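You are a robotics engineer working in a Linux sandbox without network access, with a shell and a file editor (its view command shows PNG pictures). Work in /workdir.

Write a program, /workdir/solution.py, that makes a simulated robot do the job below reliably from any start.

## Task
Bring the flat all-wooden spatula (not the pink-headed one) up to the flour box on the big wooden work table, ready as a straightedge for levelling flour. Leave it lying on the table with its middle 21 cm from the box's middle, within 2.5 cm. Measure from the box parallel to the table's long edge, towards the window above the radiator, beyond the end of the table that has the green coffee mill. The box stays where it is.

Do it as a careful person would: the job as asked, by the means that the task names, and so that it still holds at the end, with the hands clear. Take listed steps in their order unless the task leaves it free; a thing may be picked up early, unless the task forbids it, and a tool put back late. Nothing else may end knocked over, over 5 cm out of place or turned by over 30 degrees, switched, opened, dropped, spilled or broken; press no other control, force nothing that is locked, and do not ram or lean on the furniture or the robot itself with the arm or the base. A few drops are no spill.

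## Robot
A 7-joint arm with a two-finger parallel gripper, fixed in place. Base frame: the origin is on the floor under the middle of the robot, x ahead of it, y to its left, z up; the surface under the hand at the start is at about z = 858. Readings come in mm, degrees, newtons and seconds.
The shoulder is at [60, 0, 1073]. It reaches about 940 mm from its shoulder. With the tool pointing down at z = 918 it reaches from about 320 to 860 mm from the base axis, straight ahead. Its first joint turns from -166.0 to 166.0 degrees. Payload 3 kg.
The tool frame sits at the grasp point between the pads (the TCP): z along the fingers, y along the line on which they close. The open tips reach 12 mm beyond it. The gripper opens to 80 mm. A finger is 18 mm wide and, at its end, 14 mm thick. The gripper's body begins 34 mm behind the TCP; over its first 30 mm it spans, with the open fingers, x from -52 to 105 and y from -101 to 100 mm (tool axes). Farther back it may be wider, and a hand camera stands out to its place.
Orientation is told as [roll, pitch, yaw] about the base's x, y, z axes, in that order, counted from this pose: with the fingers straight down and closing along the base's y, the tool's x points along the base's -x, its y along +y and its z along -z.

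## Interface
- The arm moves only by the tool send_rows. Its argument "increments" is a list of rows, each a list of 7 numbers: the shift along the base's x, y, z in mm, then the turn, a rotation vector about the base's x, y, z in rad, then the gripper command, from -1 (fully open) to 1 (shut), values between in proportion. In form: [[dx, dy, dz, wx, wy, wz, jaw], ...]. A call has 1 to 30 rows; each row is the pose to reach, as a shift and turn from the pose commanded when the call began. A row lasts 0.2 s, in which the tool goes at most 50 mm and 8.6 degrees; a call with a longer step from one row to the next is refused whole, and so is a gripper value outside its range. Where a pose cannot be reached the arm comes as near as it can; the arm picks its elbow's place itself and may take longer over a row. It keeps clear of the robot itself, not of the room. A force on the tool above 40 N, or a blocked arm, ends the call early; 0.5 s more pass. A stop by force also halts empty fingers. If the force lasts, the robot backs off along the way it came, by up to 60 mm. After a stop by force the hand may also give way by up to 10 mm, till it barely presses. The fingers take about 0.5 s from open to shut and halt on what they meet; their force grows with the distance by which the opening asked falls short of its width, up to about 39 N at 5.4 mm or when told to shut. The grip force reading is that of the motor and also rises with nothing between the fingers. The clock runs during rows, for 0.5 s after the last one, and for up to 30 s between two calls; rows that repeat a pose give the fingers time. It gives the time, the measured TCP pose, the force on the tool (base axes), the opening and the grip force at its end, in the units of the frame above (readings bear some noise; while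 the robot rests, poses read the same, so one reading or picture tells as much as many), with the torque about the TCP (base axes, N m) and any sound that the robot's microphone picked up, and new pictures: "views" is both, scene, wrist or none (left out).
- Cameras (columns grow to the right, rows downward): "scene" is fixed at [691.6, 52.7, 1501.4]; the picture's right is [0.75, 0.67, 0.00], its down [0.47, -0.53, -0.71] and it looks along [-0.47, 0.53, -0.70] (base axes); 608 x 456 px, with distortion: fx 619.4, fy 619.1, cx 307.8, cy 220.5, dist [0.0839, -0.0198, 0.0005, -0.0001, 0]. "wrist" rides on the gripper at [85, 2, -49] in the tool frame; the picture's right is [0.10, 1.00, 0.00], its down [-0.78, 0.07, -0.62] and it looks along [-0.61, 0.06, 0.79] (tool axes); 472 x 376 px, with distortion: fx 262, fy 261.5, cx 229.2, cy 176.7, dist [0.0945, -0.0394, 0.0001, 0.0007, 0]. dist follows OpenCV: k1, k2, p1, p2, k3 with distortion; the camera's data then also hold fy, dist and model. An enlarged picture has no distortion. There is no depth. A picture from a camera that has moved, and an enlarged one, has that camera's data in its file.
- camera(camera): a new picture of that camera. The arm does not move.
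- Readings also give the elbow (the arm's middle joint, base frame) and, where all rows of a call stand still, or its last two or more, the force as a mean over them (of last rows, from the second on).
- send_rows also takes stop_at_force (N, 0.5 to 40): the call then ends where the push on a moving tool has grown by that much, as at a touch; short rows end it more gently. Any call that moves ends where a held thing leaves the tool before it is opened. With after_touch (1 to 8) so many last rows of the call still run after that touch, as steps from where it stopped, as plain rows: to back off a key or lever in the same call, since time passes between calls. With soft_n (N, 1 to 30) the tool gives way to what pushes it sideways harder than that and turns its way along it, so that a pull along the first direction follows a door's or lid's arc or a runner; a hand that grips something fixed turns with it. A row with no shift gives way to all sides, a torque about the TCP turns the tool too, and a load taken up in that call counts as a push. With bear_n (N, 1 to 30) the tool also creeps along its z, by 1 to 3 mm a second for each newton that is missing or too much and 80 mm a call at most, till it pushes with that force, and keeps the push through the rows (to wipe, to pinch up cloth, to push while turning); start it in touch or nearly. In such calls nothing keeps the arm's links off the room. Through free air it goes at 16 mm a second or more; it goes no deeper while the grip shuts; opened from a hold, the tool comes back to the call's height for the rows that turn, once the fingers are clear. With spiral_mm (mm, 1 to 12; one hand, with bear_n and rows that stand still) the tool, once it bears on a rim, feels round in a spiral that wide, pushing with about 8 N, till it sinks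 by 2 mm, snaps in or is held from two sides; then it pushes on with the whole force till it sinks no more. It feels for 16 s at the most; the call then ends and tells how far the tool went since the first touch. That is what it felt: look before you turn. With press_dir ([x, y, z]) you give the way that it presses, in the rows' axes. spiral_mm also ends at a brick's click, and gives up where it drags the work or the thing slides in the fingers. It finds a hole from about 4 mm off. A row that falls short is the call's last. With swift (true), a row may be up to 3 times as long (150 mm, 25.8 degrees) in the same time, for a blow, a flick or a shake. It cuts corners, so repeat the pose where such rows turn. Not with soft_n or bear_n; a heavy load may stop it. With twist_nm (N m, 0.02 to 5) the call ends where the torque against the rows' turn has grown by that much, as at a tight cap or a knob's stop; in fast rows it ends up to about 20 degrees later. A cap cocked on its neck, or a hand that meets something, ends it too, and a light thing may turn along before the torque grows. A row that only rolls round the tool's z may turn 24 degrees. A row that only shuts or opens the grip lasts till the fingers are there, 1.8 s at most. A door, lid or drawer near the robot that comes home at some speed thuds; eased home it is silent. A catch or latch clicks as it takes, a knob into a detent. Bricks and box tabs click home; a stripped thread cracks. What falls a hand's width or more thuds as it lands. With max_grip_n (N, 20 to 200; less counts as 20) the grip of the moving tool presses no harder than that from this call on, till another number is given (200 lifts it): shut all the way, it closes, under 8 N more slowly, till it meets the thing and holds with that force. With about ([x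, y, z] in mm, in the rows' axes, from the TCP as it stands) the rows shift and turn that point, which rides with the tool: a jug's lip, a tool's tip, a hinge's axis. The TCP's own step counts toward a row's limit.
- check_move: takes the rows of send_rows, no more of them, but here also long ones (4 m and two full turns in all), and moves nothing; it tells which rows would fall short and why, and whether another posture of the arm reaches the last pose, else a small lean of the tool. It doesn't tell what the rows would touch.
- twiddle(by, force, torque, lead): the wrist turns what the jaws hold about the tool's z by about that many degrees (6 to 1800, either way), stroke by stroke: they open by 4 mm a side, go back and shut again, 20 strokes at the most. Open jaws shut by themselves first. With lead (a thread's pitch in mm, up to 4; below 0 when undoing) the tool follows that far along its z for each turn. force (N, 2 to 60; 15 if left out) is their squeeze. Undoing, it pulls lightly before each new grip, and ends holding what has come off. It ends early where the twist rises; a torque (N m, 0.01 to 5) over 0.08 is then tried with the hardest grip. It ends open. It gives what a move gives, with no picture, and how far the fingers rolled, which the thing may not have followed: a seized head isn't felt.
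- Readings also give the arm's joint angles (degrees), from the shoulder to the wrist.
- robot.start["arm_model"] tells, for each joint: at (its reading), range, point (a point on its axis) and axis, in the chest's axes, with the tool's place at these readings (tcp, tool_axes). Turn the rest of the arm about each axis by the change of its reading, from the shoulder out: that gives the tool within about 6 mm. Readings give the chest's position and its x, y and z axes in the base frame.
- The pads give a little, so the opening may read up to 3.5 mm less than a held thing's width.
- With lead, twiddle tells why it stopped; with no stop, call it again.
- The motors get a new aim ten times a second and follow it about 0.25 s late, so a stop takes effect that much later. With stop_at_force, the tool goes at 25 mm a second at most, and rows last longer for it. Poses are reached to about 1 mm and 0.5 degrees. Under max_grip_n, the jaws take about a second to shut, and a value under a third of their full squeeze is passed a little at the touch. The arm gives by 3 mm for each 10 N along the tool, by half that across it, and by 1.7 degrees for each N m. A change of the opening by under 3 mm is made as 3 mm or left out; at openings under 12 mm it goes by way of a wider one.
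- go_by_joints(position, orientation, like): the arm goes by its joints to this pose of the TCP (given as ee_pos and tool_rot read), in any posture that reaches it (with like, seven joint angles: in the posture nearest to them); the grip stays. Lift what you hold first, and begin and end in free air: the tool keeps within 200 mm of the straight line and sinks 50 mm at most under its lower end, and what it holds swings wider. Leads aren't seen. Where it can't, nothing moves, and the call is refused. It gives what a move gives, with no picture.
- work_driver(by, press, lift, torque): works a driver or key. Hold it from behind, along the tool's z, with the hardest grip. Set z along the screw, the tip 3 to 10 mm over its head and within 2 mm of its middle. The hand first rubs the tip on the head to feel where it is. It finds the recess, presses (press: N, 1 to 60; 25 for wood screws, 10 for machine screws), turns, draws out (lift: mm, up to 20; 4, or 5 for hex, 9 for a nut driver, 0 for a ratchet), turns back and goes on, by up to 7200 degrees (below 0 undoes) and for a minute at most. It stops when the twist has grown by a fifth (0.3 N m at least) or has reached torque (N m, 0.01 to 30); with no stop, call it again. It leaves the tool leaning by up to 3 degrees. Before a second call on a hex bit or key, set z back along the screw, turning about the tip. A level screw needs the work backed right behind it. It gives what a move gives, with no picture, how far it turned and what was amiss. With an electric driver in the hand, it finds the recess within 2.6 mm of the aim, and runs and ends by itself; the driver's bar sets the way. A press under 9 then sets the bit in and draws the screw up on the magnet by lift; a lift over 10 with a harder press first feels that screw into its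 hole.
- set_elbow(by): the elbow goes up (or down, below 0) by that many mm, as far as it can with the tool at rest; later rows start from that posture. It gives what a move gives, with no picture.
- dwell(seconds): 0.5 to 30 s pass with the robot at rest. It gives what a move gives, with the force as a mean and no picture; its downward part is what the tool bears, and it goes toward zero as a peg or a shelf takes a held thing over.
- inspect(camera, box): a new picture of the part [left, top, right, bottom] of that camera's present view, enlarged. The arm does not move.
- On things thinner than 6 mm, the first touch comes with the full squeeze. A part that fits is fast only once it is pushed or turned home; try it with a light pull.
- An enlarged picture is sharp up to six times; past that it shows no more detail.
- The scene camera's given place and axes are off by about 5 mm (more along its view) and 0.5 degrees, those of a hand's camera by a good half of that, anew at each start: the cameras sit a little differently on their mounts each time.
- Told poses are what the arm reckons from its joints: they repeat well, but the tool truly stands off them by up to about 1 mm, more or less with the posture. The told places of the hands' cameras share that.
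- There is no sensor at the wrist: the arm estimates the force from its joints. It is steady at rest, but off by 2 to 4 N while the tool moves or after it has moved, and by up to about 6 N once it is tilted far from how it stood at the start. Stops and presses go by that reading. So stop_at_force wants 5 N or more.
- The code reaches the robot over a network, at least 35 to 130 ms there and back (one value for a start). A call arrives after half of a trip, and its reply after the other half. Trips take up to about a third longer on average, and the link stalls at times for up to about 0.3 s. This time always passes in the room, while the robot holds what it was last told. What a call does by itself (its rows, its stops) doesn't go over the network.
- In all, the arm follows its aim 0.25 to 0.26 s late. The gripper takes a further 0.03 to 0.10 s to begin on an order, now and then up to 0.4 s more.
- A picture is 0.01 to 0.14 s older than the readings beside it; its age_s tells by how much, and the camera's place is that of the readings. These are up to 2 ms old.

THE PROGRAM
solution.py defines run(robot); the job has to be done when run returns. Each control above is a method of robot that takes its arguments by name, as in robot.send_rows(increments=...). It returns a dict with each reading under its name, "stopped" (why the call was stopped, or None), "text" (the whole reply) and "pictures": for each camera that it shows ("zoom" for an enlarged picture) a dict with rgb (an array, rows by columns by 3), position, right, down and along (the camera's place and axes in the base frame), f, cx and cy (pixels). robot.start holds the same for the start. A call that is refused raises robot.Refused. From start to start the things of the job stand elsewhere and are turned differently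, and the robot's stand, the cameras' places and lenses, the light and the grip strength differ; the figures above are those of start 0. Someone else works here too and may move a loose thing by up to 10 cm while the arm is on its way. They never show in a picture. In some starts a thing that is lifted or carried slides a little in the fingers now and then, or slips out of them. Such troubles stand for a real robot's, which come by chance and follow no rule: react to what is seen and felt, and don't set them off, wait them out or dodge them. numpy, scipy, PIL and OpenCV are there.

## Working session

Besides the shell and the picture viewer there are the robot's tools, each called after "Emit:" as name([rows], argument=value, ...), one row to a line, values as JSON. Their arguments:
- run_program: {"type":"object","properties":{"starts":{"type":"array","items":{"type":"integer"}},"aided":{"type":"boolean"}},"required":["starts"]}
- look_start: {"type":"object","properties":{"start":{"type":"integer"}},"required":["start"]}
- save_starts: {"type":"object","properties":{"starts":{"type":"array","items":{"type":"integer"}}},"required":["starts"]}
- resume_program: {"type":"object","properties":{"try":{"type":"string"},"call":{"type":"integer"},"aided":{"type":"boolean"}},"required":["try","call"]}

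Start 0 reads:
time_s: 0.0
ee_pos: [287.4, 439.8, 1138.3]
tool_rot: [0.0, 0.0, 0.0]
ft_force: [0.0, 0.0, 0.0]
moment: [0.0, 0.0, 0.0]
opening: 79.9
grip_force: 0.0
joint angles: [61.2, -11.4, 1.4, 121.4, 0.3, 70.0, 62.5]
elbow: [67.0, 16.8, 1398.9]
chest position: [0.1, 0.0, 1073.1]
chest axes: [[1.0, -0.0004, 0.0], [0.0004, 1.0, 0.0], [0.0, 0.0, 1.0]]
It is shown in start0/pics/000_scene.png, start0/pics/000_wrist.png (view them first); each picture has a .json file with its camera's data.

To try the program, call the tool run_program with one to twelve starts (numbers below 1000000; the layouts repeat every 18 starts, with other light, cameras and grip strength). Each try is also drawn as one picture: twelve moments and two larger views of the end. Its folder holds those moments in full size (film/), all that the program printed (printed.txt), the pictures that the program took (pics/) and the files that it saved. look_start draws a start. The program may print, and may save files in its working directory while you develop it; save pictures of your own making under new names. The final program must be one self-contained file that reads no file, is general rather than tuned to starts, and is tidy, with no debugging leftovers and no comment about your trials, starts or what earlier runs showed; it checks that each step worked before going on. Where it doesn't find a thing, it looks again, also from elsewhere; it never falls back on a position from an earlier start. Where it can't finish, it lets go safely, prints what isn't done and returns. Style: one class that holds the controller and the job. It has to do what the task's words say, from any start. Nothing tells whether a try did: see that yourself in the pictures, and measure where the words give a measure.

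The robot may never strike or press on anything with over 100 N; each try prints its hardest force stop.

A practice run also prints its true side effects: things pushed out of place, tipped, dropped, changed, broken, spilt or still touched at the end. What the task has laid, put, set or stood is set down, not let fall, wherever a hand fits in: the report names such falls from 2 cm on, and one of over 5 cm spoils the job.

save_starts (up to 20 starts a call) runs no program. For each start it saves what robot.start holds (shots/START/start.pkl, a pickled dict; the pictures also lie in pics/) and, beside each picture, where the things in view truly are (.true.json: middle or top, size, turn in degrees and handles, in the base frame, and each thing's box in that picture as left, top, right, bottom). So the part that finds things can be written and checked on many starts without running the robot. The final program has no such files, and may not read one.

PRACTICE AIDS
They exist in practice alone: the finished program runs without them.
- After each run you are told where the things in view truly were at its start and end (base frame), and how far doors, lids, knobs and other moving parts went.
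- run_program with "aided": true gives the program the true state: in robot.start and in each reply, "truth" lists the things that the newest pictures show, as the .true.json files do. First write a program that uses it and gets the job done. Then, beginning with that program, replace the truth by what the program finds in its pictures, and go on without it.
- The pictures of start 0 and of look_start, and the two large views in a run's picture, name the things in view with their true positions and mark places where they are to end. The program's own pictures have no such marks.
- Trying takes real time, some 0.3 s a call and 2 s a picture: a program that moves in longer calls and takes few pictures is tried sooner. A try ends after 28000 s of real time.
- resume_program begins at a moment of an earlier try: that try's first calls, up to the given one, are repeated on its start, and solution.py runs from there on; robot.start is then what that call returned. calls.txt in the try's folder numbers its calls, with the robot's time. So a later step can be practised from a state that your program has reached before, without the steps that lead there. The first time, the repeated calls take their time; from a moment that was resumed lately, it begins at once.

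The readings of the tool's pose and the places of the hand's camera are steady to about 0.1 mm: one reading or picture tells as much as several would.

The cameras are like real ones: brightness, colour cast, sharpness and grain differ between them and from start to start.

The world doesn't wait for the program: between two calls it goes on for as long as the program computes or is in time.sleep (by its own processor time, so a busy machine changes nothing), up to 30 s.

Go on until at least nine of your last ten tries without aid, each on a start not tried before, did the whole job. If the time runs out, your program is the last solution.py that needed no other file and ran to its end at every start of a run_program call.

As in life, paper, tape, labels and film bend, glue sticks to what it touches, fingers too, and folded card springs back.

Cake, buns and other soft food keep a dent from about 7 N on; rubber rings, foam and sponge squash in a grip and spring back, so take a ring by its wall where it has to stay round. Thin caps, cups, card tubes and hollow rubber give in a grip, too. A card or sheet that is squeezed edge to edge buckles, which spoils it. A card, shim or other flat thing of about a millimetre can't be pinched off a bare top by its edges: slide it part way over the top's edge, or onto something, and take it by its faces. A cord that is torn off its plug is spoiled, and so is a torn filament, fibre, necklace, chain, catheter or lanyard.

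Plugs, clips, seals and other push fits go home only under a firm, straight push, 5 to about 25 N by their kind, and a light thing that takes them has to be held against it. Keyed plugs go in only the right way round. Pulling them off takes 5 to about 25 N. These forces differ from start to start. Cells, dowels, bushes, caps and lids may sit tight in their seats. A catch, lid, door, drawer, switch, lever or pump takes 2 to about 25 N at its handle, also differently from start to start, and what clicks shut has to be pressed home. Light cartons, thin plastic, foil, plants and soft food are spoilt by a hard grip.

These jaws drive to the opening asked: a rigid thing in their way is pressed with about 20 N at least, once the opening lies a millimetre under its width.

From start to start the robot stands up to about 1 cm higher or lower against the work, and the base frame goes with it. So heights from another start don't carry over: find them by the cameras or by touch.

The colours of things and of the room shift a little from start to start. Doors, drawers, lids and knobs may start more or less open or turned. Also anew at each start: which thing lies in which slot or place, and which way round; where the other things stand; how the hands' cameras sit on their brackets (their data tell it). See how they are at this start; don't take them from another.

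```bash
cd /workdir; ls -laR . | head -50; cat start0/pics/*.json
```

```text
.:
total 16
drwxr-xr-x  4 agent agent 4096 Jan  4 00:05 .
drwxr-xr-x 22 root  root  4096 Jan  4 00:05 ..
drwxr-xr-x  2 agent agent 4096 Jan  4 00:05 pics
drwxr-xr-x  3 agent agent 4096 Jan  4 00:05 start0

./pics:
total 8
drwxr-xr-x 2 agent agent 4096 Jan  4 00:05 .
drwxr-xr-x 4 agent agent 4096 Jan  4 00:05 ..

./start0:
total 12
drwxr-xr-x 3 agent agent 4096 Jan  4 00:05 .
drwxr-xr-x 4 agent agent 4096 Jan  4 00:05 ..
drwxr-xr-x 2 agent agent 4096 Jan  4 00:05 pics

./start0/pics:
total 664
drwxr-xr-x 2 agent agent   4096 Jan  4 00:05 .
drwxr-xr-x 3 agent agent   4096 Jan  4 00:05 ..
-rw-r--r-- 1 agent agent    271 Jan  1  1970 000_scene.json
-rw-r--r-- 1 agent agent 398797 Jan  1  1970 000_scene.png
-rw-r--r-- 1 agent agent    273 Jan  1  1970 000_wrist.json
-rw-r--r-- 1 agent agent 260071 Jan  1  1970 000_wrist.png
{"position": [691.6, 52.7, 1501.4], "right": [0.7467, 0.6652, 0.0], "down": [0.4685, -0.5259, -0.7099], "along": [-0.4722, 0.53, -0.7043], "f": 619.4, "cx": 307.8, "cy": 220.5, "fy": 619.1, "dist": [0.0839, -0.0198, 0.0005, -0.0001, 0], "model": "radial", "age_s": 0.031}{"position": [201.9, 441.3, 1186.2], "right": [-0.0968, 0.9953, 0.0031], "down": [0.7832, 0.0741, 0.6173], "along": [0.6141, 0.0622, -0.7868], "f": 262.0, "cx": 229.2, "cy": 176.7, "fy": 261.5, "dist": [0.0945, -0.0394, 0.0001, 0.0007, 0], "model": "radial", "age_s": 0.04}
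```

View /workdir/start0/pics/000_scene.png

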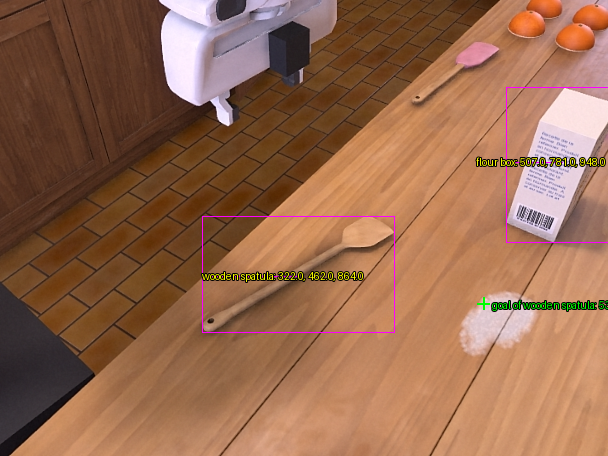

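View /workdir/start0/pics/000_wrist.png

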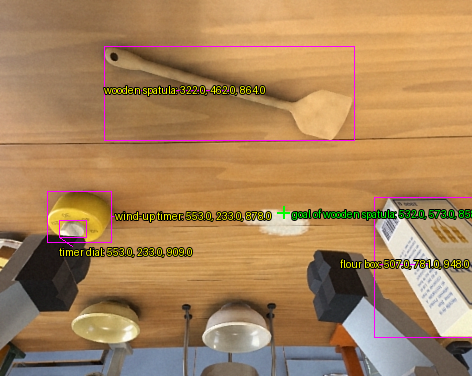

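Emit:
save_starts(starts=[0,1,2,3,4,5,6,7,8,9,10,11,12,13,14,15,16,17])

```text
shots/0: start.pkl, pics/000_scene.true.json, pics/000_wrist.true.json
shots/1: start.pkl, pics/000_scene.true.json, pics/000_wrist.true.json
shots/2: start.pkl, pics/000_scene.true.json, pics/000_wrist.true.json
shots/3: start.pkl, pics/000_scene.true.json, pics/000_wrist.true.json
shots/4: start.pkl, pics/000_scene.true.json, pics/000_wrist.true.json
shots/5: start.pkl, pics/000_scene.true.json, pics/000_wrist.true.json
shots/6: start.pkl, pics/000_scene.true.json, pics/000_wrist.true.json
shots/7: start.pkl, pics/000_scene.true.json, pics/000_wrist.true.json
shots/8: start.pkl, pics/000_scene.true.json, pics/000_wrist.true.json
shots/9: start.pkl, pics/000_scene.true.json, pics/000_wrist.true.json
shots/10: start.pkl, pics/000_scene.true.json, pics/000_wrist.true.json
shots/11: start.pkl, pics/000_scene.true.json, pics/000_wrist.true.json
shots/12: start.pkl, pics/000_scene.true.json, pics/000_wrist.true.json
shots/13: start.pkl, pics/000_scene.true.json, pics/000_wrist.true.json
shots/14: start.pkl, pics/000_scene.true.json, pics/000_wrist.true.json
shots/15: start.pkl, pics/000_scene.true.json, pics/000_wrist.true.json
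shots/16: start.pkl, pics/000_scene.true.json, pics/000_wrist.true.json
shots/17: start.pkl, pics/000_scene.true.json, pics/000_wrist.true.json
```

```bash
cd /workdir; ls -R shots | head -40; nproc; python3 -c "import cv2, scipy, numpy; print(cv2.__version__, scipy.__version__, numpy.__version__)"; python3 --version; pip list 2>/dev/null
```

```text
shots:
0
1
10
11
12
13
14
15
16
17
2
3
4
5
6
7
8
9

shots/0:
pics
start.pkl

shots/0/pics:
000_scene.json
000_scene.png
000_scene.true.json
000_wrist.json
000_wrist.png
000_wrist.true.json

shots/1:
pics
start.pkl

shots/1/pics:
000_scene.json
000_scene.png
000_scene.true.json
2
4.12.0 1.16.1 2.3.5
Python 3.13.15
```

```bash
cd /workdir; cat shots/0/pics/*.true.json; echo; python3 -c "
import pickle
d=pickle.load(open('shots/0/start.pkl','rb'))
for k,v in d.items():
    if k=='pictures':
        for c,p in v.items():
            print(c,{a:(b if a!='rgb' else b.shape) for a,b in p.items()})
    else: print(k,v)
"
cat > mont.py <<'E'
import cv2,sys,numpy as np
def mont(files,cols,out,scale=1.0,labels=None):
    ims=[cv2.imread(f) if isinstance(f,str) else f for f in files]
    ims=[cv2.resize(i,None,fx=scale,fy=scale,interpolation=cv2.INTER_AREA) for i in ims]
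    h=max(i.shape[0] for i in ims);w=max(i.shape[1] for i in ims)
    rows=(len(ims)+cols-1)//cols
    M=np.zeros((rows*h,cols*w,3),np.uint8)
    for k,i in enumerate(ims):
        M[k//cols*h:k//cols*h+i.shape[0],k%cols*w:k%cols*w+i.shape[1]]=i
        if labels: cv2.putText(M,str(labels[k]),(k%cols*w+5,k//cols*h+20),0,0.7,(0,255,0),2)
    cv2.imwrite(out,M)
E
python3 -c "
from mont import *
for a,r in (('a',range(9)),('b',range(9,18))):
  mont([f'shots/{i}/pics/000_scene.png' for i in r],3,f'pics/scene_{a}.png',1,list(r))
  mont([f'shots/{i}/pics/000_wrist.png' for i in r],3,f'pics/wrist_{a}.png',1,list(r))
"
```

```text
{"time_s": 0.0, "things": [{"name": "wooden spatula", "centre": [322.0, 462.0, 864.0], "size": [297.0, 57.0, 11.0], "yaw": 80.0, "tilt": 0, "foot_top_z": [858.0, 870.0], "handles": [[312.0, 402.0, 864.0]], "box": [202, 216, 394, 332]}, {"name": "work table", "top": [780.0, 639.0, 858.0], "size": [1940.0, 600.0], "yaw": 97.0}, {"name": "timer dial", "centre": [553.0, 233.0, 909.0], "handles": [[553.0, 233.0, 915.0]], "moves": "turns", "axis": [0.0, 0.0, -1.0], "pivot": [553.0, 233.0, 898.0], "now": 0.0, "shut_open": [0.0, 330.0]}, {"name": "wind-up timer", "centre": [553.0, 233.0, 878.0], "size": [84.0, 84.0, 40.0], "yaw": -76.0, "tilt": 0, "foot_top_z": [858.0, 898.0]}, {"name": "flour box", "centre": [507.0, 781.0, 948.0], "size": [90.0, 70.0, 180.0], "yaw": 97.0, "tilt": 0, "foot_top_z": [858.0, 1038.0], "box": [506, 87, 619, 242]}]}{"time_s": 0.0, "things": [{"name": "wooden spatula", "centre": [322.0, 462.0, 864.0], "size": [297.0, 57.0, 11.0], "yaw": 80.0, "tilt": 0, "foot_top_z": [858.0, 870.0], "handles": [[312.0, 402.0, 864.0]], "box": [104, 46, 354, 140]}, {"name": "work table", "top": [780.0, 639.0, 858.0], "size": [1940.0, 600.0], "yaw": 97.0},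 {"name": "timer dial", "centre": [553.0, 233.0, 909.0], "handles": [[553.0, 233.0, 915.0]], "moves": "turns", "axis": [0.0, 0.0, -1.0], "pivot": [553.0, 233.0, 898.0], "now": 0.0, "shut_open": [0.0, 330.0], "box": [59, 220, 86, 237]}, {"name": "wind-up timer", "centre": [553.0, 233.0, 878.0], "size": [84.0, 84.0, 40.0], "yaw": -76.0, "tilt": 0, "foot_top_z": [858.0, 898.0], "box": [47, 191, 111, 242]}, {"name": "flour box", "centre": [507.0, 781.0, 948.0], "size": [90.0, 70.0, 180.0], "yaw": 97.0, "tilt": 0, "foot_top_z": [858.0, 1038.0], "box": [374, 197, 487, 337]}]}
stopped None
text time_s: 0.0
ee_pos: [287.4, 439.8, 1138.3]
tool_rot: [0.0, 0.0, 0.0]
ft_force: [0.0, 0.0, 0.0]
moment: [0.0, 0.0, 0.0]
opening: 79.9
grip_force: 0.0
joint angles: [61.2, -11.4, 1.4, 121.4, 0.3, 70.0, 62.5]
elbow: [67.0, 16.8, 1398.9]
chest position: [0.1, 0.0, 1073.1]
chest axes: [[1.0, -0.0004, 0.0], [0.0004, 1.0, 0.0], [0.0, 0.0, 1.0]]
time_s 0.0
ee_pos [287.4, 439.8, 1138.3]
tool_rot [0.0, 0.0, 0.0]
ft_force [0.0, 0.0, 0.0]
moment [0.0, 0.0, 0.0]
opening 79.9
grip_force 0.0
joint angles [61.2, -11.4, 1.4, 121.4, 0.3, 70.0, 62.5]
elbow [67.0, 16.8, 1398.9]
chest position [0.1, 0.0, 1073.1]
chest axes [[1.0, -0.0004, 0.0], [0.0004, 1.0, 0.0], [0.0, 0.0, 1.0]]
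scene {'position': array([ 691.6,   52.7, 1501.4]), 'right': array([0.7467, 0.6652, 0.    ]), 'down': array([ 0.4685, -0.5259, -0.7099]), 'along': array([-0.4722,  0.53  , -0.7043]), 'f': 619.4, 'cx': 307.8, 'cy': 220.5, 'fy': 619.1, 'dist': array([ 0.0839, -0.0198,  0.0005, -0.0001,  0.    ]), 'model': 'radial', 'age_s': 0.031, 'rgb': (456, 608, 3)}
wrist {'position': array([ 201.9,  441.3, 1186.2]), 'right': array([-0.0968,  0.9953,  0.0031]), 'down': array([0.7832, 0.0741, 0.6173]), 'along': array([ 0.6141,  0.0622, -0.7868]), 'f': 262.0, 'cx': 229.2, 'cy': 176.7, 'fy': 261.5, 'dist': array([ 0.0945, -0.0394,  0.0001,  0.0007,  0.    ]), 'model': 'radial', 'age_s': 0.04, 'rgb': (376, 472, 3)}
arm_model {'at': [61.2, -11.44, 1.4, 121.43, 0.27, 70.03, 62.5], 'range': [[-164.0, 164.0], [-99.0, 99.0], [-164.0, 164.0], [6.0, 174.0], [-164.0, 164.0], [-33.0, 179.0], [-209.0, 119.0]], 'point': [[60.0, 0.0, 0.0], [60.0, 0.0, 0.0], [29.8, -54.9, 309.7], [67.0, 16.9, 326.1], [246.4, 362.1, 272.3], [246.4, 362.1, 272.3], [287.1, 440.1, 165.3]], 'axis': [[0.0, 0.0, 1.0], [-0.8763, 0.4818, 0.0], [-0.0955, -0.1737, 0.9801], [-0.8876, 0.4606, -0.0049], [0.4343, 0.8333, -0.3419], [-0.8869, 0.462, -0.0004], [0.0002, -0.0005, -1.0]], 'slides': [False, False, False, False, False, False, False], 'tcp': [287.1, 440.1, 65.3], 'tool_axes': [[-1.0, 0.0004, -0.0002], [0.0004, 1.0, -0.0005], [0.0002, -0.0005, -1.0]]}
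```

View /workdir/pics/scene_a.png

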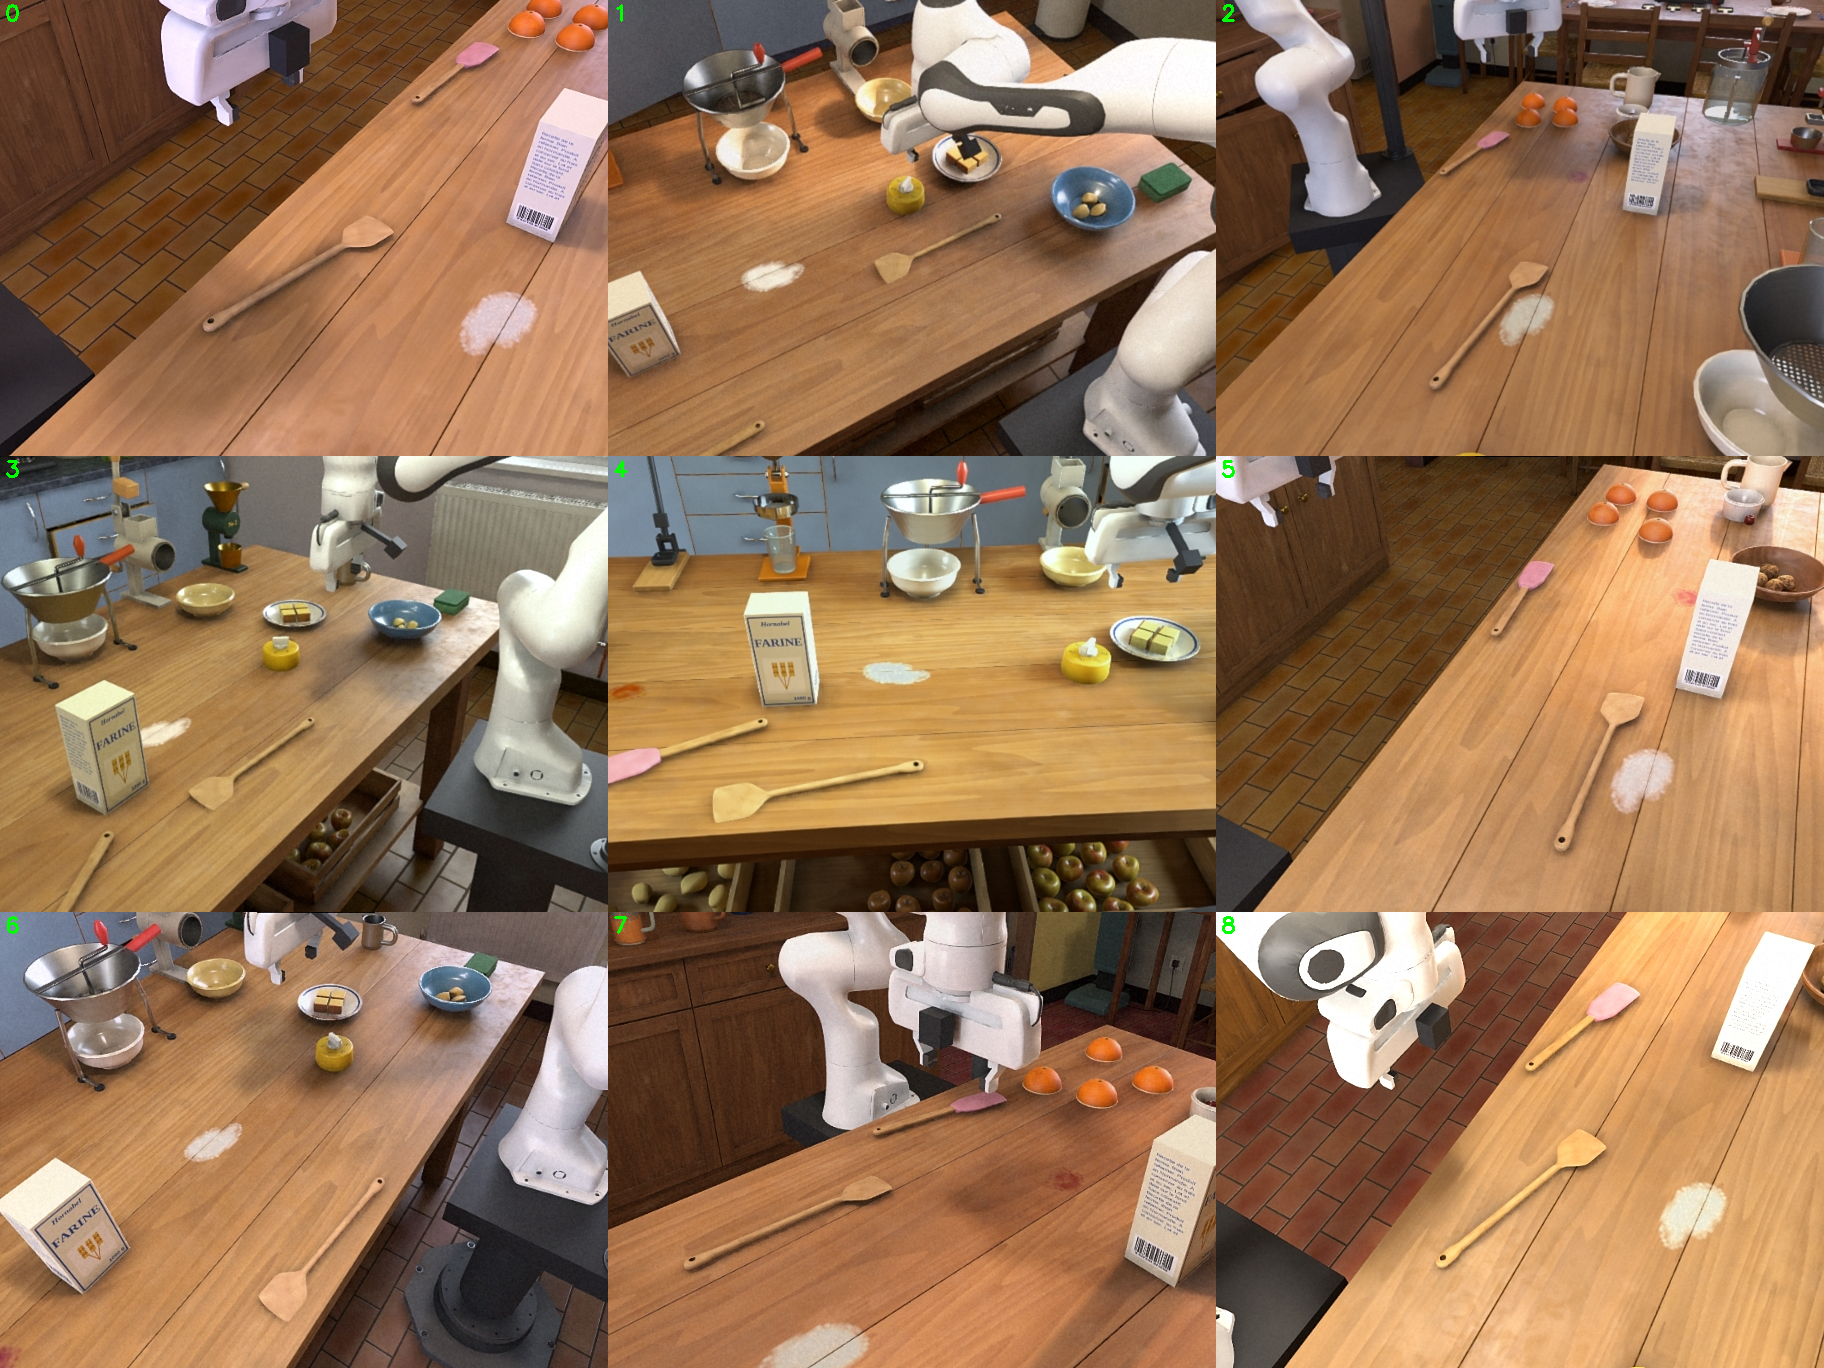

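View /workdir/pics/scene_b.png

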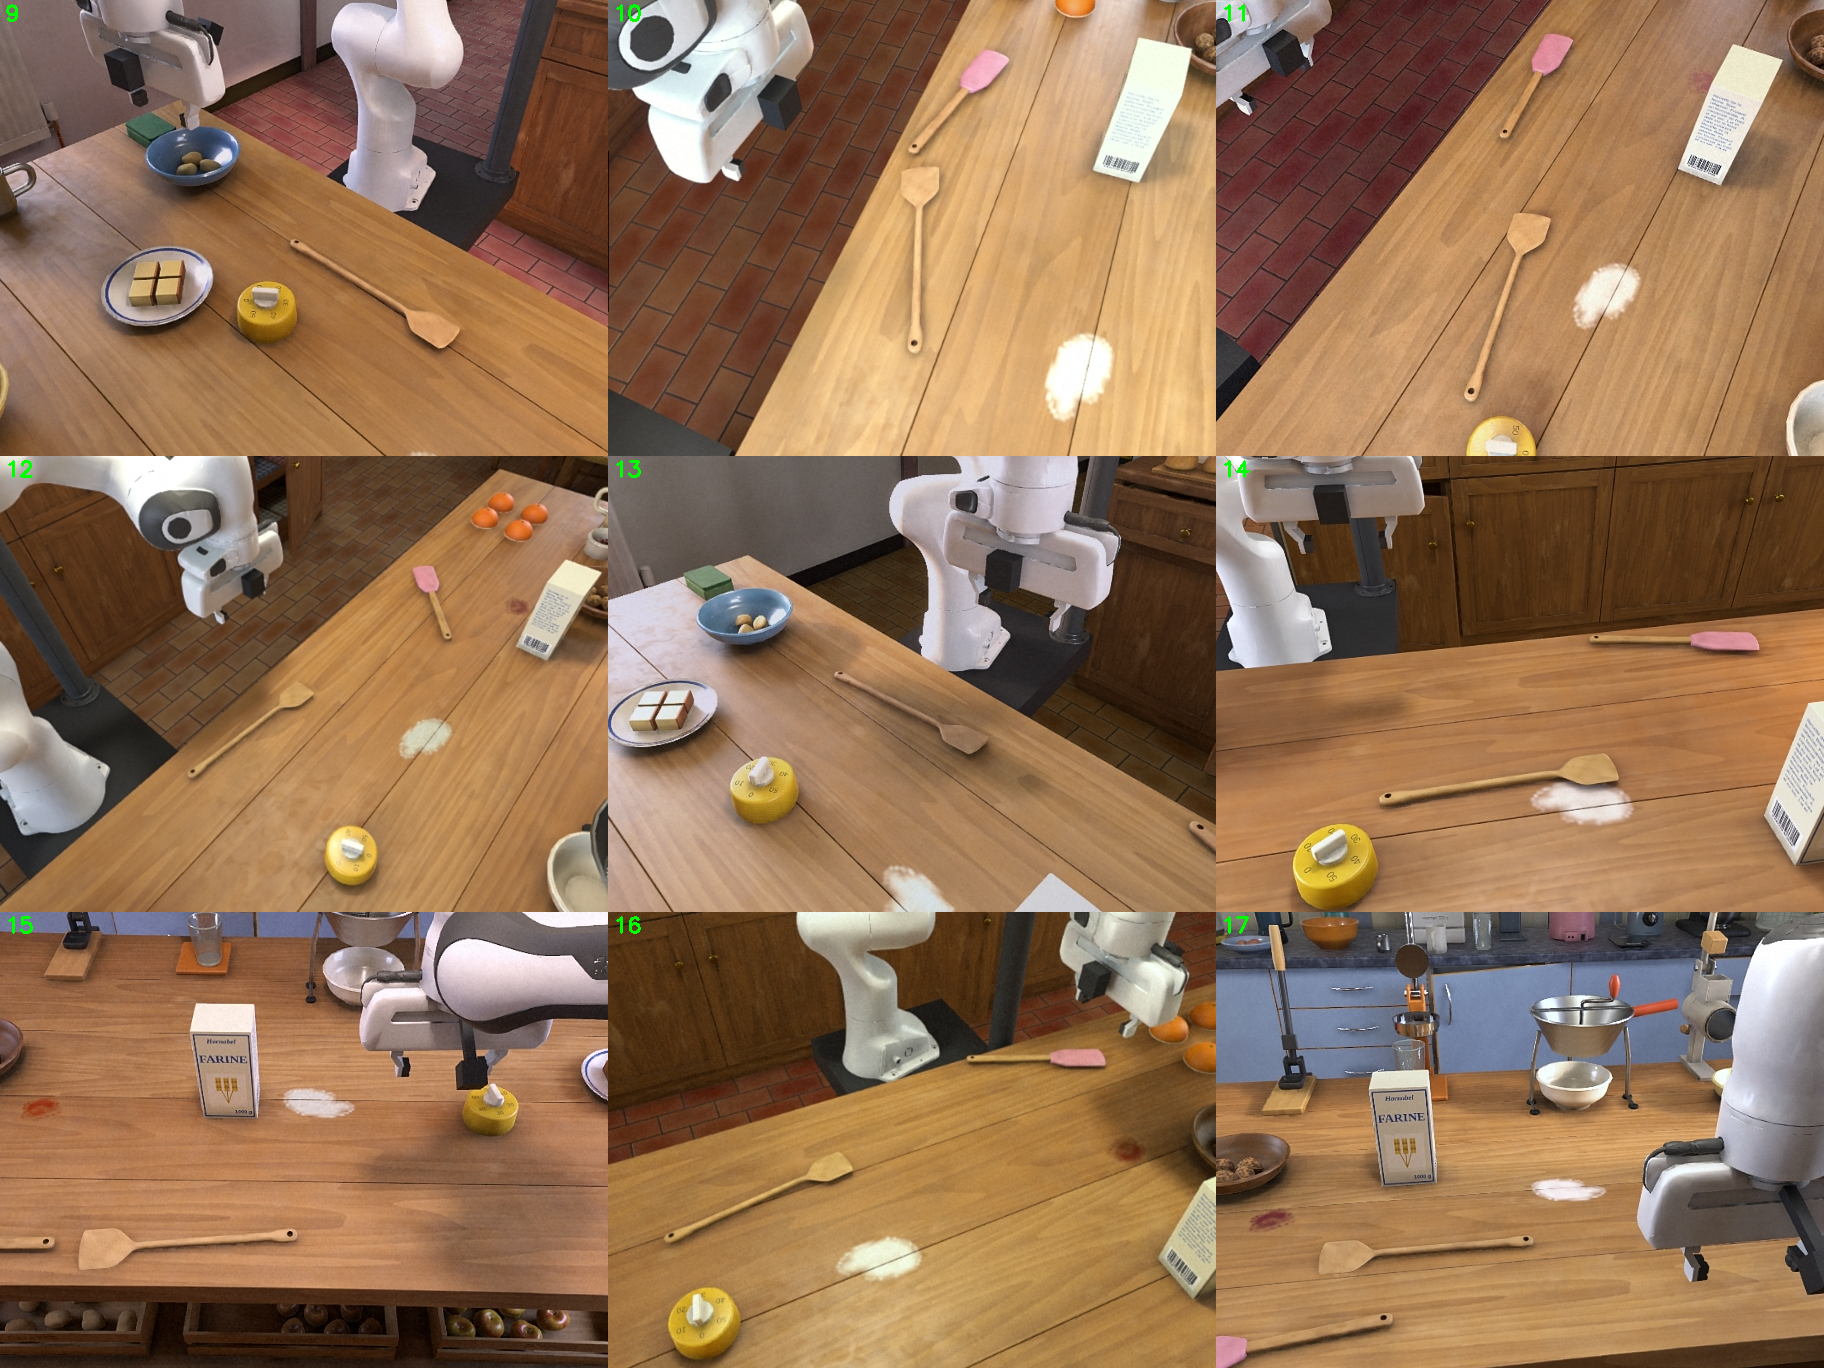

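View /workdir/pics/wrist_a.png

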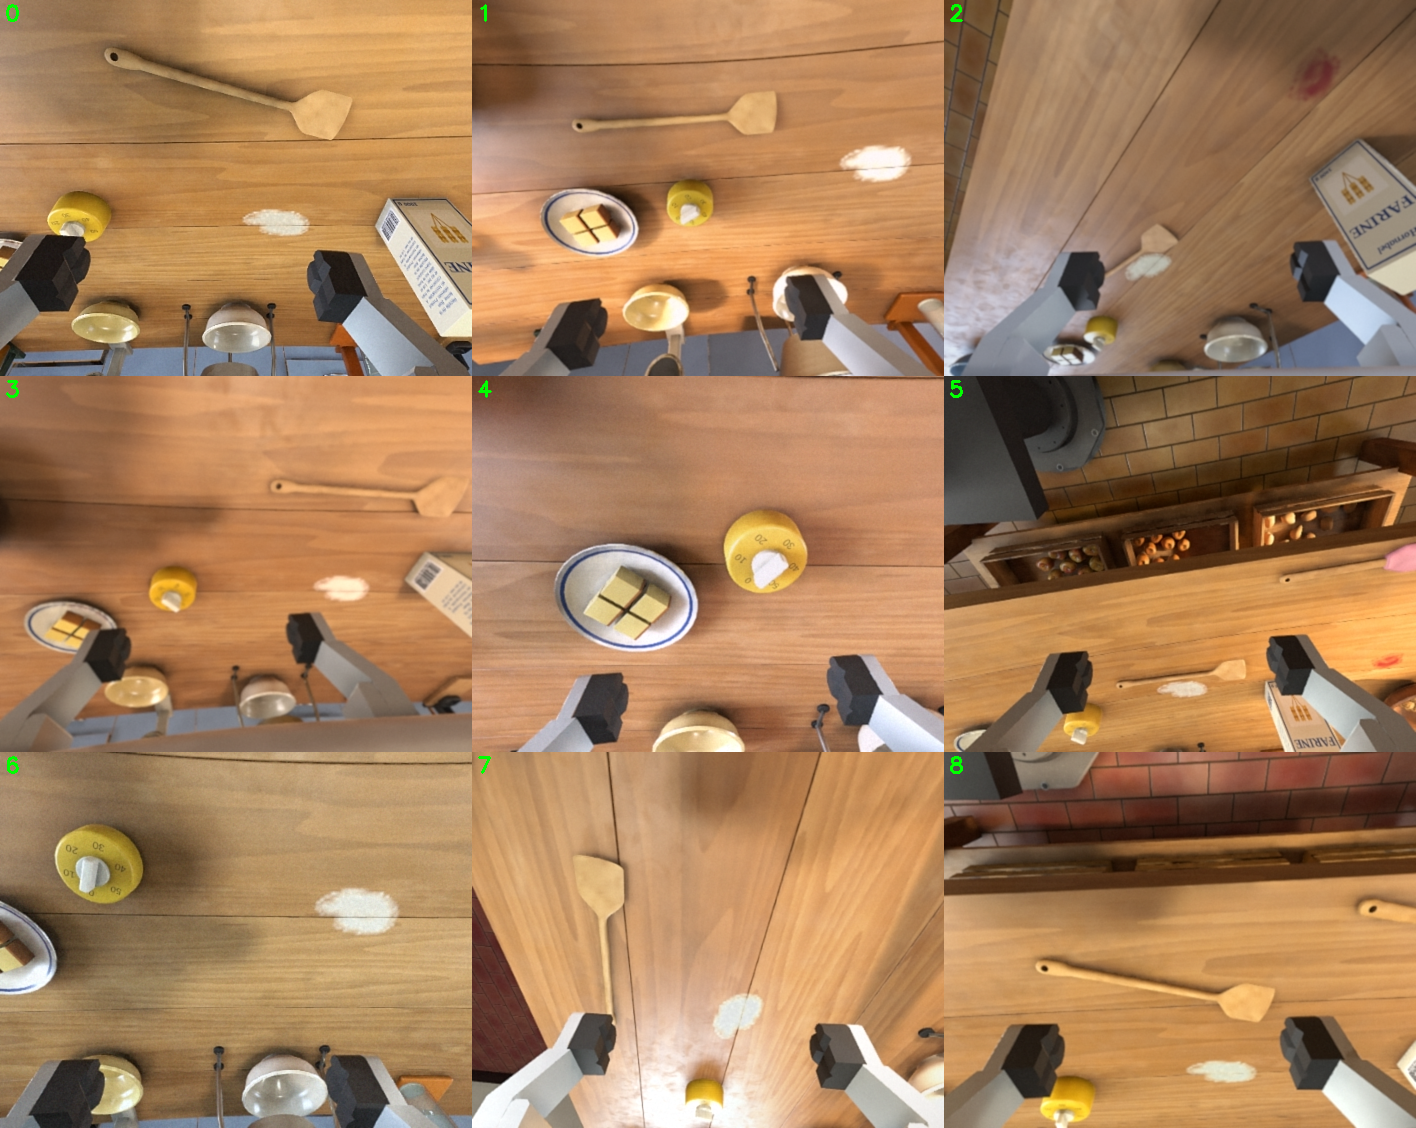

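View /workdir/pics/wrist_b.png

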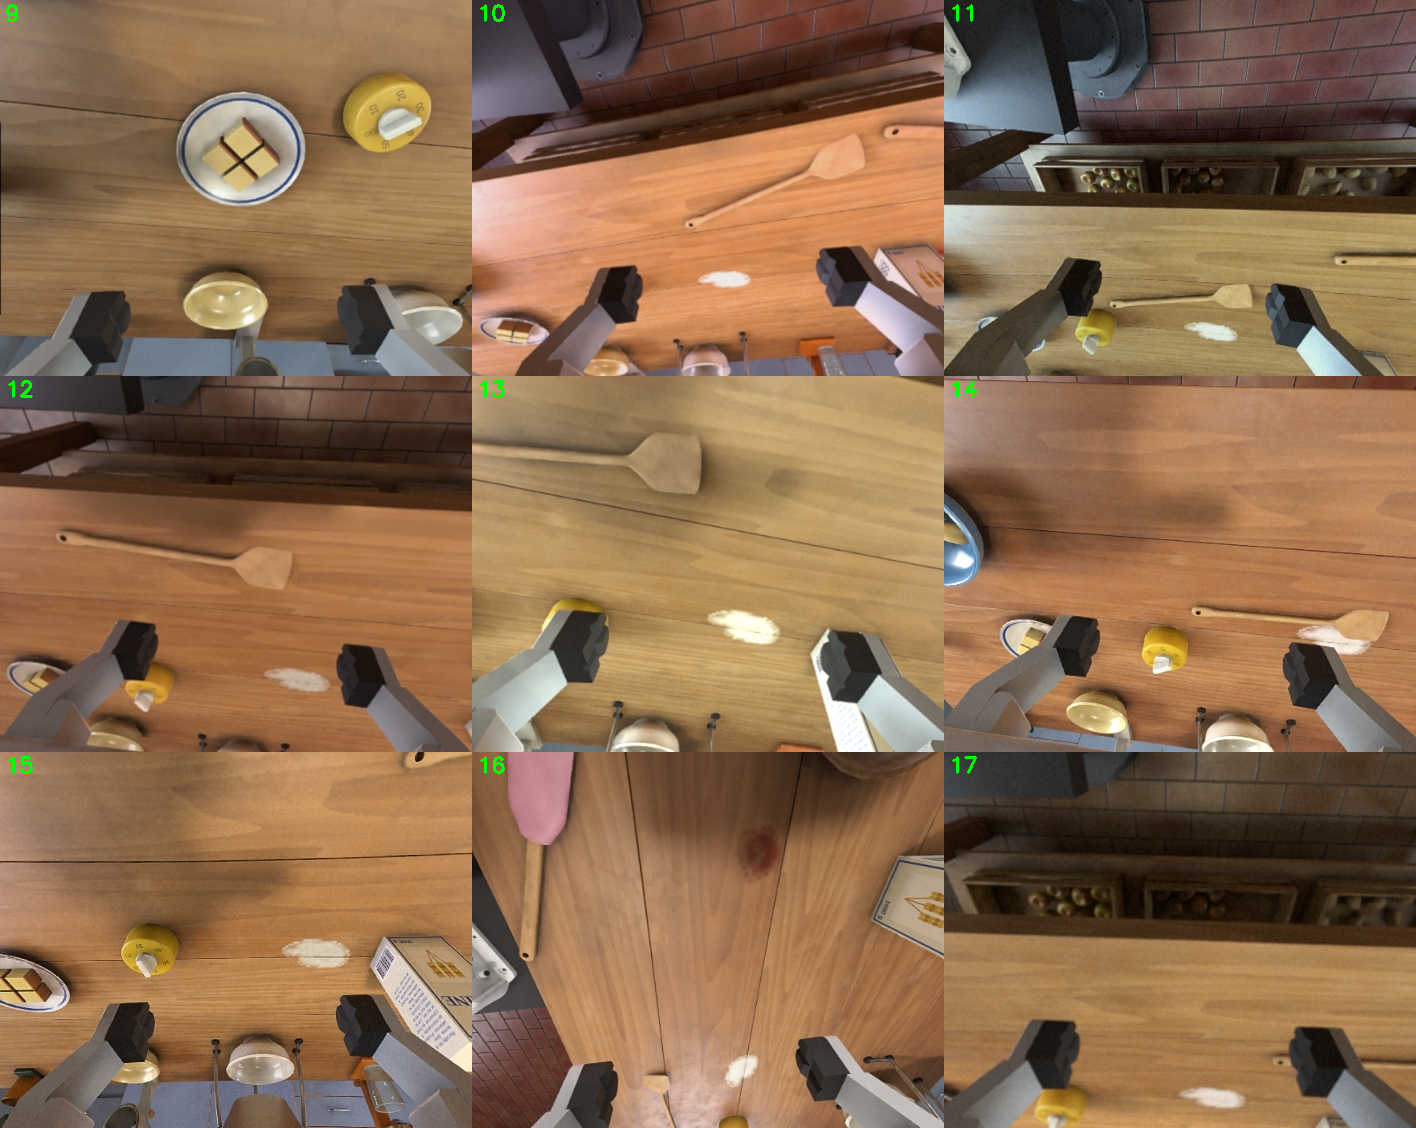

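```bash
cd /workdir; cat > tab.py <<'E'
import json,pickle,sys,numpy as np
def truth(i):
    T={}
    for c in ('scene','wrist'):
        for t in json.load(open(f'shots/{i}/pics/000_{c}.true.json'))['things']: T[t['name']]=t
    return T
if __name__=='__main__':
  names={}
  for i in map(int,sys.argv[1:]):
    d=pickle.load(open(f'shots/{i}/start.pkl','rb'));T=truth(i)
    tb=T['work table'];s=T['wooden spatula'];b=T['flour box']
    a=np.radians(tb['yaw']);u=np.array([np.cos(a),np.sin(a)]);v=np.array([u[1],-u[0]])
    rel=lambda t:np.round([(np.array(t['centre'][:2])-tb['top'][:2])@v,(np.array(t['centre'][:2])-tb['top'][:2])@u]).astype(int).tolist()
    I=lambda x:[int(round(k)) for k in x]
    g=np.array(b['centre'][:2])-210*u
    print(i,'ee',I(d['ee_pos']),I(d['tool_rot']),'tab',I(tb['top']),tb['yaw'],'sp',I(s['centre']),s['yaw'],I(s['size']),rel(s),'box',I(b['centre']),b['yaw'],I(b['size']),rel(b),'goal r',int(np.hypot(*g)), 'timer',rel(T['wind-up timer']) if 'wind-up timer' in T else None)
    for n,t in T.items():
        if 'centre' in t: names.setdefault(n,[]).append((rel(t),t.get('size')))
  for n,v in names.items(): print(n,len(v),v[0],v[-1][0])
E
python3 tab.py $(seq 0 17)
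```

```text
0 ee [287, 440, 1138] [0, 0, 0] tab [780, 639, 858] 97.0 sp [322, 462, 864] 80.0 [297, 57, 11] [-476, -120] box [507, 781, 948] 97.0 [90, 70, 180] [-254, 174] goal r 781 timer [-275, -375]Traceback (most recent call last):
  File "/workdir/tab.py", line 11, in <module>
    tb=T['work table'];s=T['wooden spatula'];b=T['flour box']
                                               ~^^^^^^^^^^^^^
KeyError: 'flour box'
```

```bash
cd /workdir; cat > tab.py <<'E'
import json,pickle,sys,numpy as np
def truth(i):
    T={}
    for c in ('scene','wrist'):
        for t in json.load(open(f'shots/{i}/pics/000_{c}.true.json'))['things']: T[t['name']]=t
    return T
if __name__=='__main__':
  names={}
  I=lambda x:[int(round(k)) for k in x]
  for i in map(int,sys.argv[1:]):
    d=pickle.load(open(f'shots/{i}/start.pkl','rb'));T=truth(i)
    print(i,'ee',I(d['ee_pos']),I(d['tool_rot']),'|',' '.join(f"{n.split()[-1]}{I(t.get('centre',t.get('top')))}@{t.get('yaw')}" for n,t in T.items() if n!='timer dial'))
    w=d['pictures']['wrist'];s=d['pictures']['scene']
    print('      wrist f',w['f'],w['rgb'].shape[:2],I(w['position']-d['ee_pos']),w['along'].round(2),'scene',I(s['position']),s['f'], 'q',I(d['joint angles']))
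    for n,t in T.items(): names.setdefault(n,set()).add(str(t.get('size')))
  print(names)
E
python3 tab.py $(seq 0 17)
```

```text
0 ee [287, 440, 1138] [0, 0, 0] | spatula[322, 462, 864]@80.0 table[780, 639, 858]@97.0 timer[553, 233, 878]@-76.0 box[507, 781, 948]@97.0
      wrist f 262.0 (376, 472) [-85, 2, 48] [ 0.61  0.06 -0.79] scene [692, 53, 1501] 619.4 q [61, -11, 1, 121, 0, 70, 62]
1 ee [506, 151, 1146] [0, 0, 0] | spatula[497, 128, 858]@89.0 table[842, 497, 852]@88.0 timer[641, 127, 872]@-149.0 cube[690, -71, 872]@101.0 saucer[669, -56, 864]@-33.0 piece[407, -169, 868]@97.0
      wrist f 213.1 (376, 472) [-94, 5, 48] [ 0.53  0.01 -0.85] scene [-144, 619, 1911] 631.8 q [18, -16, 1, 125, 0, 71, 18]
2 ee [304, 378, 1146] [0, 0, 0] | spatula[689, 213, 859]@131.0 table[812, 475, 853]@142.0 spatula[131, 338, 859]@130.0 box[472, 617, 943]@142.0 walnut[258, 715, 872]@14.0 half[-6, 536, 871]@107.0
      wrist f 271.7 (376, 472) [-91, -3, 53] [ 0.63 -0.03 -0.78] scene [1199, 81, 1418] 480.0 q [56, -20, 1, 128, 0, 71, 57]
3 ee [387, 137, 1132] [0, 0, 0] | spatula[417, 380, 869]@82.0 timer[574, 60, 883]@-54.0 bowl[397, -221, 889]@103.0 piece[378, -233, 877]@109.0
      wrist f 216.1 (376, 472) [-88, 4, 50] [ 0.59  0.04 -0.8 ] scene [-80, 1101, 1542] 625.6 q [34, -38, -9, 144, -6, 73, 28]
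4 ee [518, 10, 1073] [0, 0, 0] | spatula[361, 537, 870]@95.0 table[856, 416, 864]@84.0 timer[568, 55, 884]@-135.0 cube[624, -129, 884]@44.0 saucer[624, -103, 876]@-90.0 dish[917, -53, 890]@84.0
      wrist f 267.1 (376, 472) [-91, 3, 52] [ 0.52 -0.01 -0.86] scene [-270, 501, 1499] 607.2 q [0, -15, 1, 135, 0, 60, 1]
5 ee [73, 467, 1140] [0, 0, 0] | spatula[516, 469, 865]@95.0 table[802, 542, 859]@96.0
      wrist f 245.7 (376, 472) [-91, 2, 52] [ 0.56  0.02 -0.83] scene [669, -56, 1474] 584.7 q [63, -18, 23, 126, 7, 71, 82]
6 ee [509, 233, 1162] [0, 0, 0] | spatula[273, 486, 875]@86.0 table[803, 477, 869]@91.0 timer[515, 93, 889]@-111.0 cube[622, -98, 888]@112.0 saucer[633, -74, 881]@-21.0 crank[945, 286, 1101]@None
      wrist f 261.7 (376, 472) [-85, -1, 46] [ 0.51  0.06 -0.86] scene [57, 842, 1570] 485.7 q [27, -10, 0, 116, 0, 74, 27]
7 ee [296, 476, 1096] [0, 0, 0] | spatula[452, 330, 869]@171.0 table[541, 755, 863]@175.0 box[150, 721, 953]@175.0 spatula[93, 276, 869]@166.0
      wrist f 270.4 (376, 472) [-90, -2, 51] [ 0.63 -0.05 -0.78] scene [819, 911, 1428] 619.4 q [62, -4, 2, 119, 0, 64, 64]
8 ee [196, 420, 1065] [0, 0, 0] | spatula[359, 408, 872]@74.0 table[801, 557, 866]@91.0 spatula[278, 747, 872]@77.0
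      wrist f 267.5 (376, 472) [-89, 1, 50] [ 0.57  0.01 -0.82] scene [576, 39, 1620] 601.2 q [71, -18, 1, 139, 0, 59, 72]
9 ee [532, -64, 1134] [0, 0, 0] | spatula[418, 185, 867]@86.0 cube[633, -58, 881]@131.0 saucer[607, -57, 873]@-3.0 timer[552, 107, 881]@-148.0 piece[347, -259, 875]@143.0 bowl[357, -239, 887]@137.0 dish[895, -84, 887]@89.0 measure[621, -423, 899]@174.0
      wrist f 272.6 (376, 472) [-93, 4, 48] [ 0.59  0.03 -0.81] scene [920, 468, 1469] 546.5 q [-5, -15, -2, 125, -1, 69, -7]
10 ee [144, 457, 1113] [0, 0, 0] | spatula[290, 533, 864]@113.0 table[770, 520, 858]@94.0
      wrist f 226.0 (376, 472) [-89, 1, 47] [ 0.62 -0.04 -0.78] scene [485, 129, 1607] 613.2 q [79, -16, 1, 130, 0, 66, 79]
11 ee [104, 453, 1073] [0, 0, 0] | spatula[450, 460, 858]@108.0 table[784, 621, 853]@96.0
      wrist f 216.6 (376, 472) [-95, -4, 49] [ 0.53 -0.05 -0.84] scene [674, 126, 1641] 625.6 q [73, -16, 11, 136, 4, 60, 82]
12 ee [198, 408, 1078] [0, 0, 0] | spatula[297, 311, 875]@85.0 table[794, 568, 869]@92.0
      wrist f 255.6 (376, 472) [-92, -2, 49] [ 0.58 -0.05 -0.81] scene [736, -16, 1661] 475.9 q [70, -20, 1, 139, 0, 61, 71]
13 ee [368, 304, 1106] [0, 0, 0] | spatula[389, 135, 870]@91.0 table[873, 386, 865]@83.0 timer[642, 108, 885]@-66.0 box[665, 536, 955]@83.0
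      wrist f 281.4 (376, 472) [-86, -6, 49] [ 0.6   0.02 -0.8 ] scene [897, 575, 1444] 545.1 q [44, -22, 0, 136, 0, 66, 45]
14 ee [356, 209, 1112] [0, 0, 0] | spatula[566, 372, 871]@92.0 timer[666, 181, 886]@-145.0 piece[426, -161, 880]@69.0 bowl[448, -165, 891]@63.0
      wrist f 244.6 (376, 472) [-86, -5, 51] [ 0.56 -0.07 -0.82] scene [1081, 320, 1465] 607.2 q [43, -35, -7, 146, -4, 69, 39]
15 ee [445, 298, 1115] [0, 0, 0] | spatula[376, 621, 857]@94.0 table[886, 470, 852]@88.0 timer[613, 151, 872]@-80.0 box[657, 577, 942]@88.0
      wrist f 238.8 (376, 472) [-90, 1, 50] [ 0.63 -0.03 -0.78] scene [-103, 478, 1590] 619.4 q [37, -12, 1, 126, 0, 66, 38]
16 ee [-109, 460, 1103] [0, 0, 0] | spatula[425, 362, 865]@-177.0 spatula[-160, 289, 866]@154.0 walnut[-303, 616, 878]@12.0 box[-90, 769, 949]@176.0 bowl[-305, 647, 883]@-176.0 half[-451, 345, 878]@176.0
      wrist f 220.7 (376, 472) [-90, -2, 47] [ 0.5   0.04 -0.86] scene [490, 951, 1610] 589.1 q [71, -14, 36, 126, 9, 65, 103]
17 ee [191, 351, 1067] [0, 0, 0] | spatula[507, 645, 865]@89.0 table[869, 459, 859]@89.0
      wrist f 284.0 (376, 472) [-91, -4, 53] [ 0.57 -0.02 -0.82] scene [-206, 605, 1418] 613.2 q [68, -30, 1, 149, 1, 61, 69]
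{'wooden spatula': {'[297.0, 57.0, 11.0]'}, 'work table': {'[1940.0, 600.0]'}, 'timer dial': {'None'}, 'wind-up timer': {'[84.0, 84.0, 40.0]'}, 'flour box': {'[90.0, 70.0, 180.0]'}, 'cheese cube': {'[32.0, 32.0, 22.0]'}, 'saucer': {'[160.0, 160.0, 23.0]'}, 'stewed apple piece': {'[40.0, 30.0, 24.0]'}, 'silicone spatula': {'[266.0, 54.0, 13.0]'}, 'walnut': {'[38.0, 31.0, 30.0]'}, 'orange half': {'[74.0, 74.0, 37.0]'}, 'stewed apple bowl': {'[170.0, 170.0, 52.0]'}, 'cheese dish': {'[144.0, 144.0, 51.0]'}, 'food mill crank': {'None'}, 'bean measure': {'[112.0, 64.0, 75.0]'}, 'walnut bowl': {'[170.0, 170.0, 47.0]'}}
```

```bash
cd /workdir; cat > solution.py <<'E'
import numpy as np, pickle
from scipy.spatial.transform import Rotation as Rot
R0=np.diag([-1.,1,-1])
class C:
    def __init__(s,robot):
        s.r=robot; s.last=robot.start
    def pose(s):
        return np.array(s.last['ee_pos']),Rot.from_euler('xyz',s.last['tool_rot'],degrees=True)
    def move(s,p,yaw,pitch=0,jaw=-1,views='none',step=40,**k):
        p0,r0=s.pose(); r1=Rot.from_euler('xyz',[0,pitch,yaw],degrees=True)
        w=(r1*r0.inv()).as_rotvec(); d=np.array(p)-p0
        n=int(max(1,np.ceil(np.linalg.norm(d)/step),np.ceil(np.degrees(np.linalg.norm(w))/7.5)))
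        rows=[[*(d*t),*(w*t),jaw] for t in np.arange(1,n+1)/n]
        s.last=s.r.send_rows(increments=rows,views=views,**k)
        print('move',np.round(p),yaw,pitch,'->',s.last['text'].replace('\n',' | ')[:420])
        return s.last
def run(robot):
    c=C(robot)
    T={t['name']:t for t in (robot.start['truth']['things'] if isinstance(robot.start['truth'],dict) else robot.start['truth'])}
    print(T)
    sp=T['wooden spatula']; ce=np.array(sp['centre']); yaw=sp['yaw']%360; a=np.array([np.cos(np.radians(yaw)),np.sin(np.radians(yaw)),0])
    p,_=c.pose(); p[2]=1200
    c.move(p,0,0,views='wrist')
    c.move(p,-45,-25,views='both')
    z=robot.inspect(camera='wrist',box=[118,60,354,248]); print(z.keys(),z['text'],{k:(v if k!='rgb' else v.shape) for k,v in z['pictures']['zoom'].items()})
    c.move(p,45,-25,views='wrist')
    c.move(p,yaw,0,views='wrist')
    c.move(ce+[0,0,220]+a*50,yaw,25,views='both')
    z=robot.inspect(camera='wrist',box=[60,0,412,280])
    c.move(ce+[0,0,220]+[50,0,0],yaw-90,30,views='both')
    z=robot.inspect(camera='wrist',box=[60,0,412,280])
    c.move(ce+[0,0,150],yaw,0,views='both')
    c.move(ce+[0,0,35],yaw,0,views='both')
    c.move(ce+[0,0,-5],yaw,0,views='both',step=3,stop_at_force=6)
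    p,_=c.pose()
    c.move(p+[0,0,2],yaw,0)
    p,_=c.pose()
    c.move(p,yaw,0,jaw=1,views='both')
    c.move(p+[0,0,35],yaw,0,jaw=1,views='both',step=10)
    print(c.last['truth'])
    c.move(p+[0,0,-10],yaw,0,jaw=1,views='both',step=3,stop_at_force=6)
    p,_=c.pose()
    c.move(p,yaw,0,jaw=0)
    c.move(p+[0,0,150],yaw,0,jaw=0,views='both')
E
```

```text
(no output)
```

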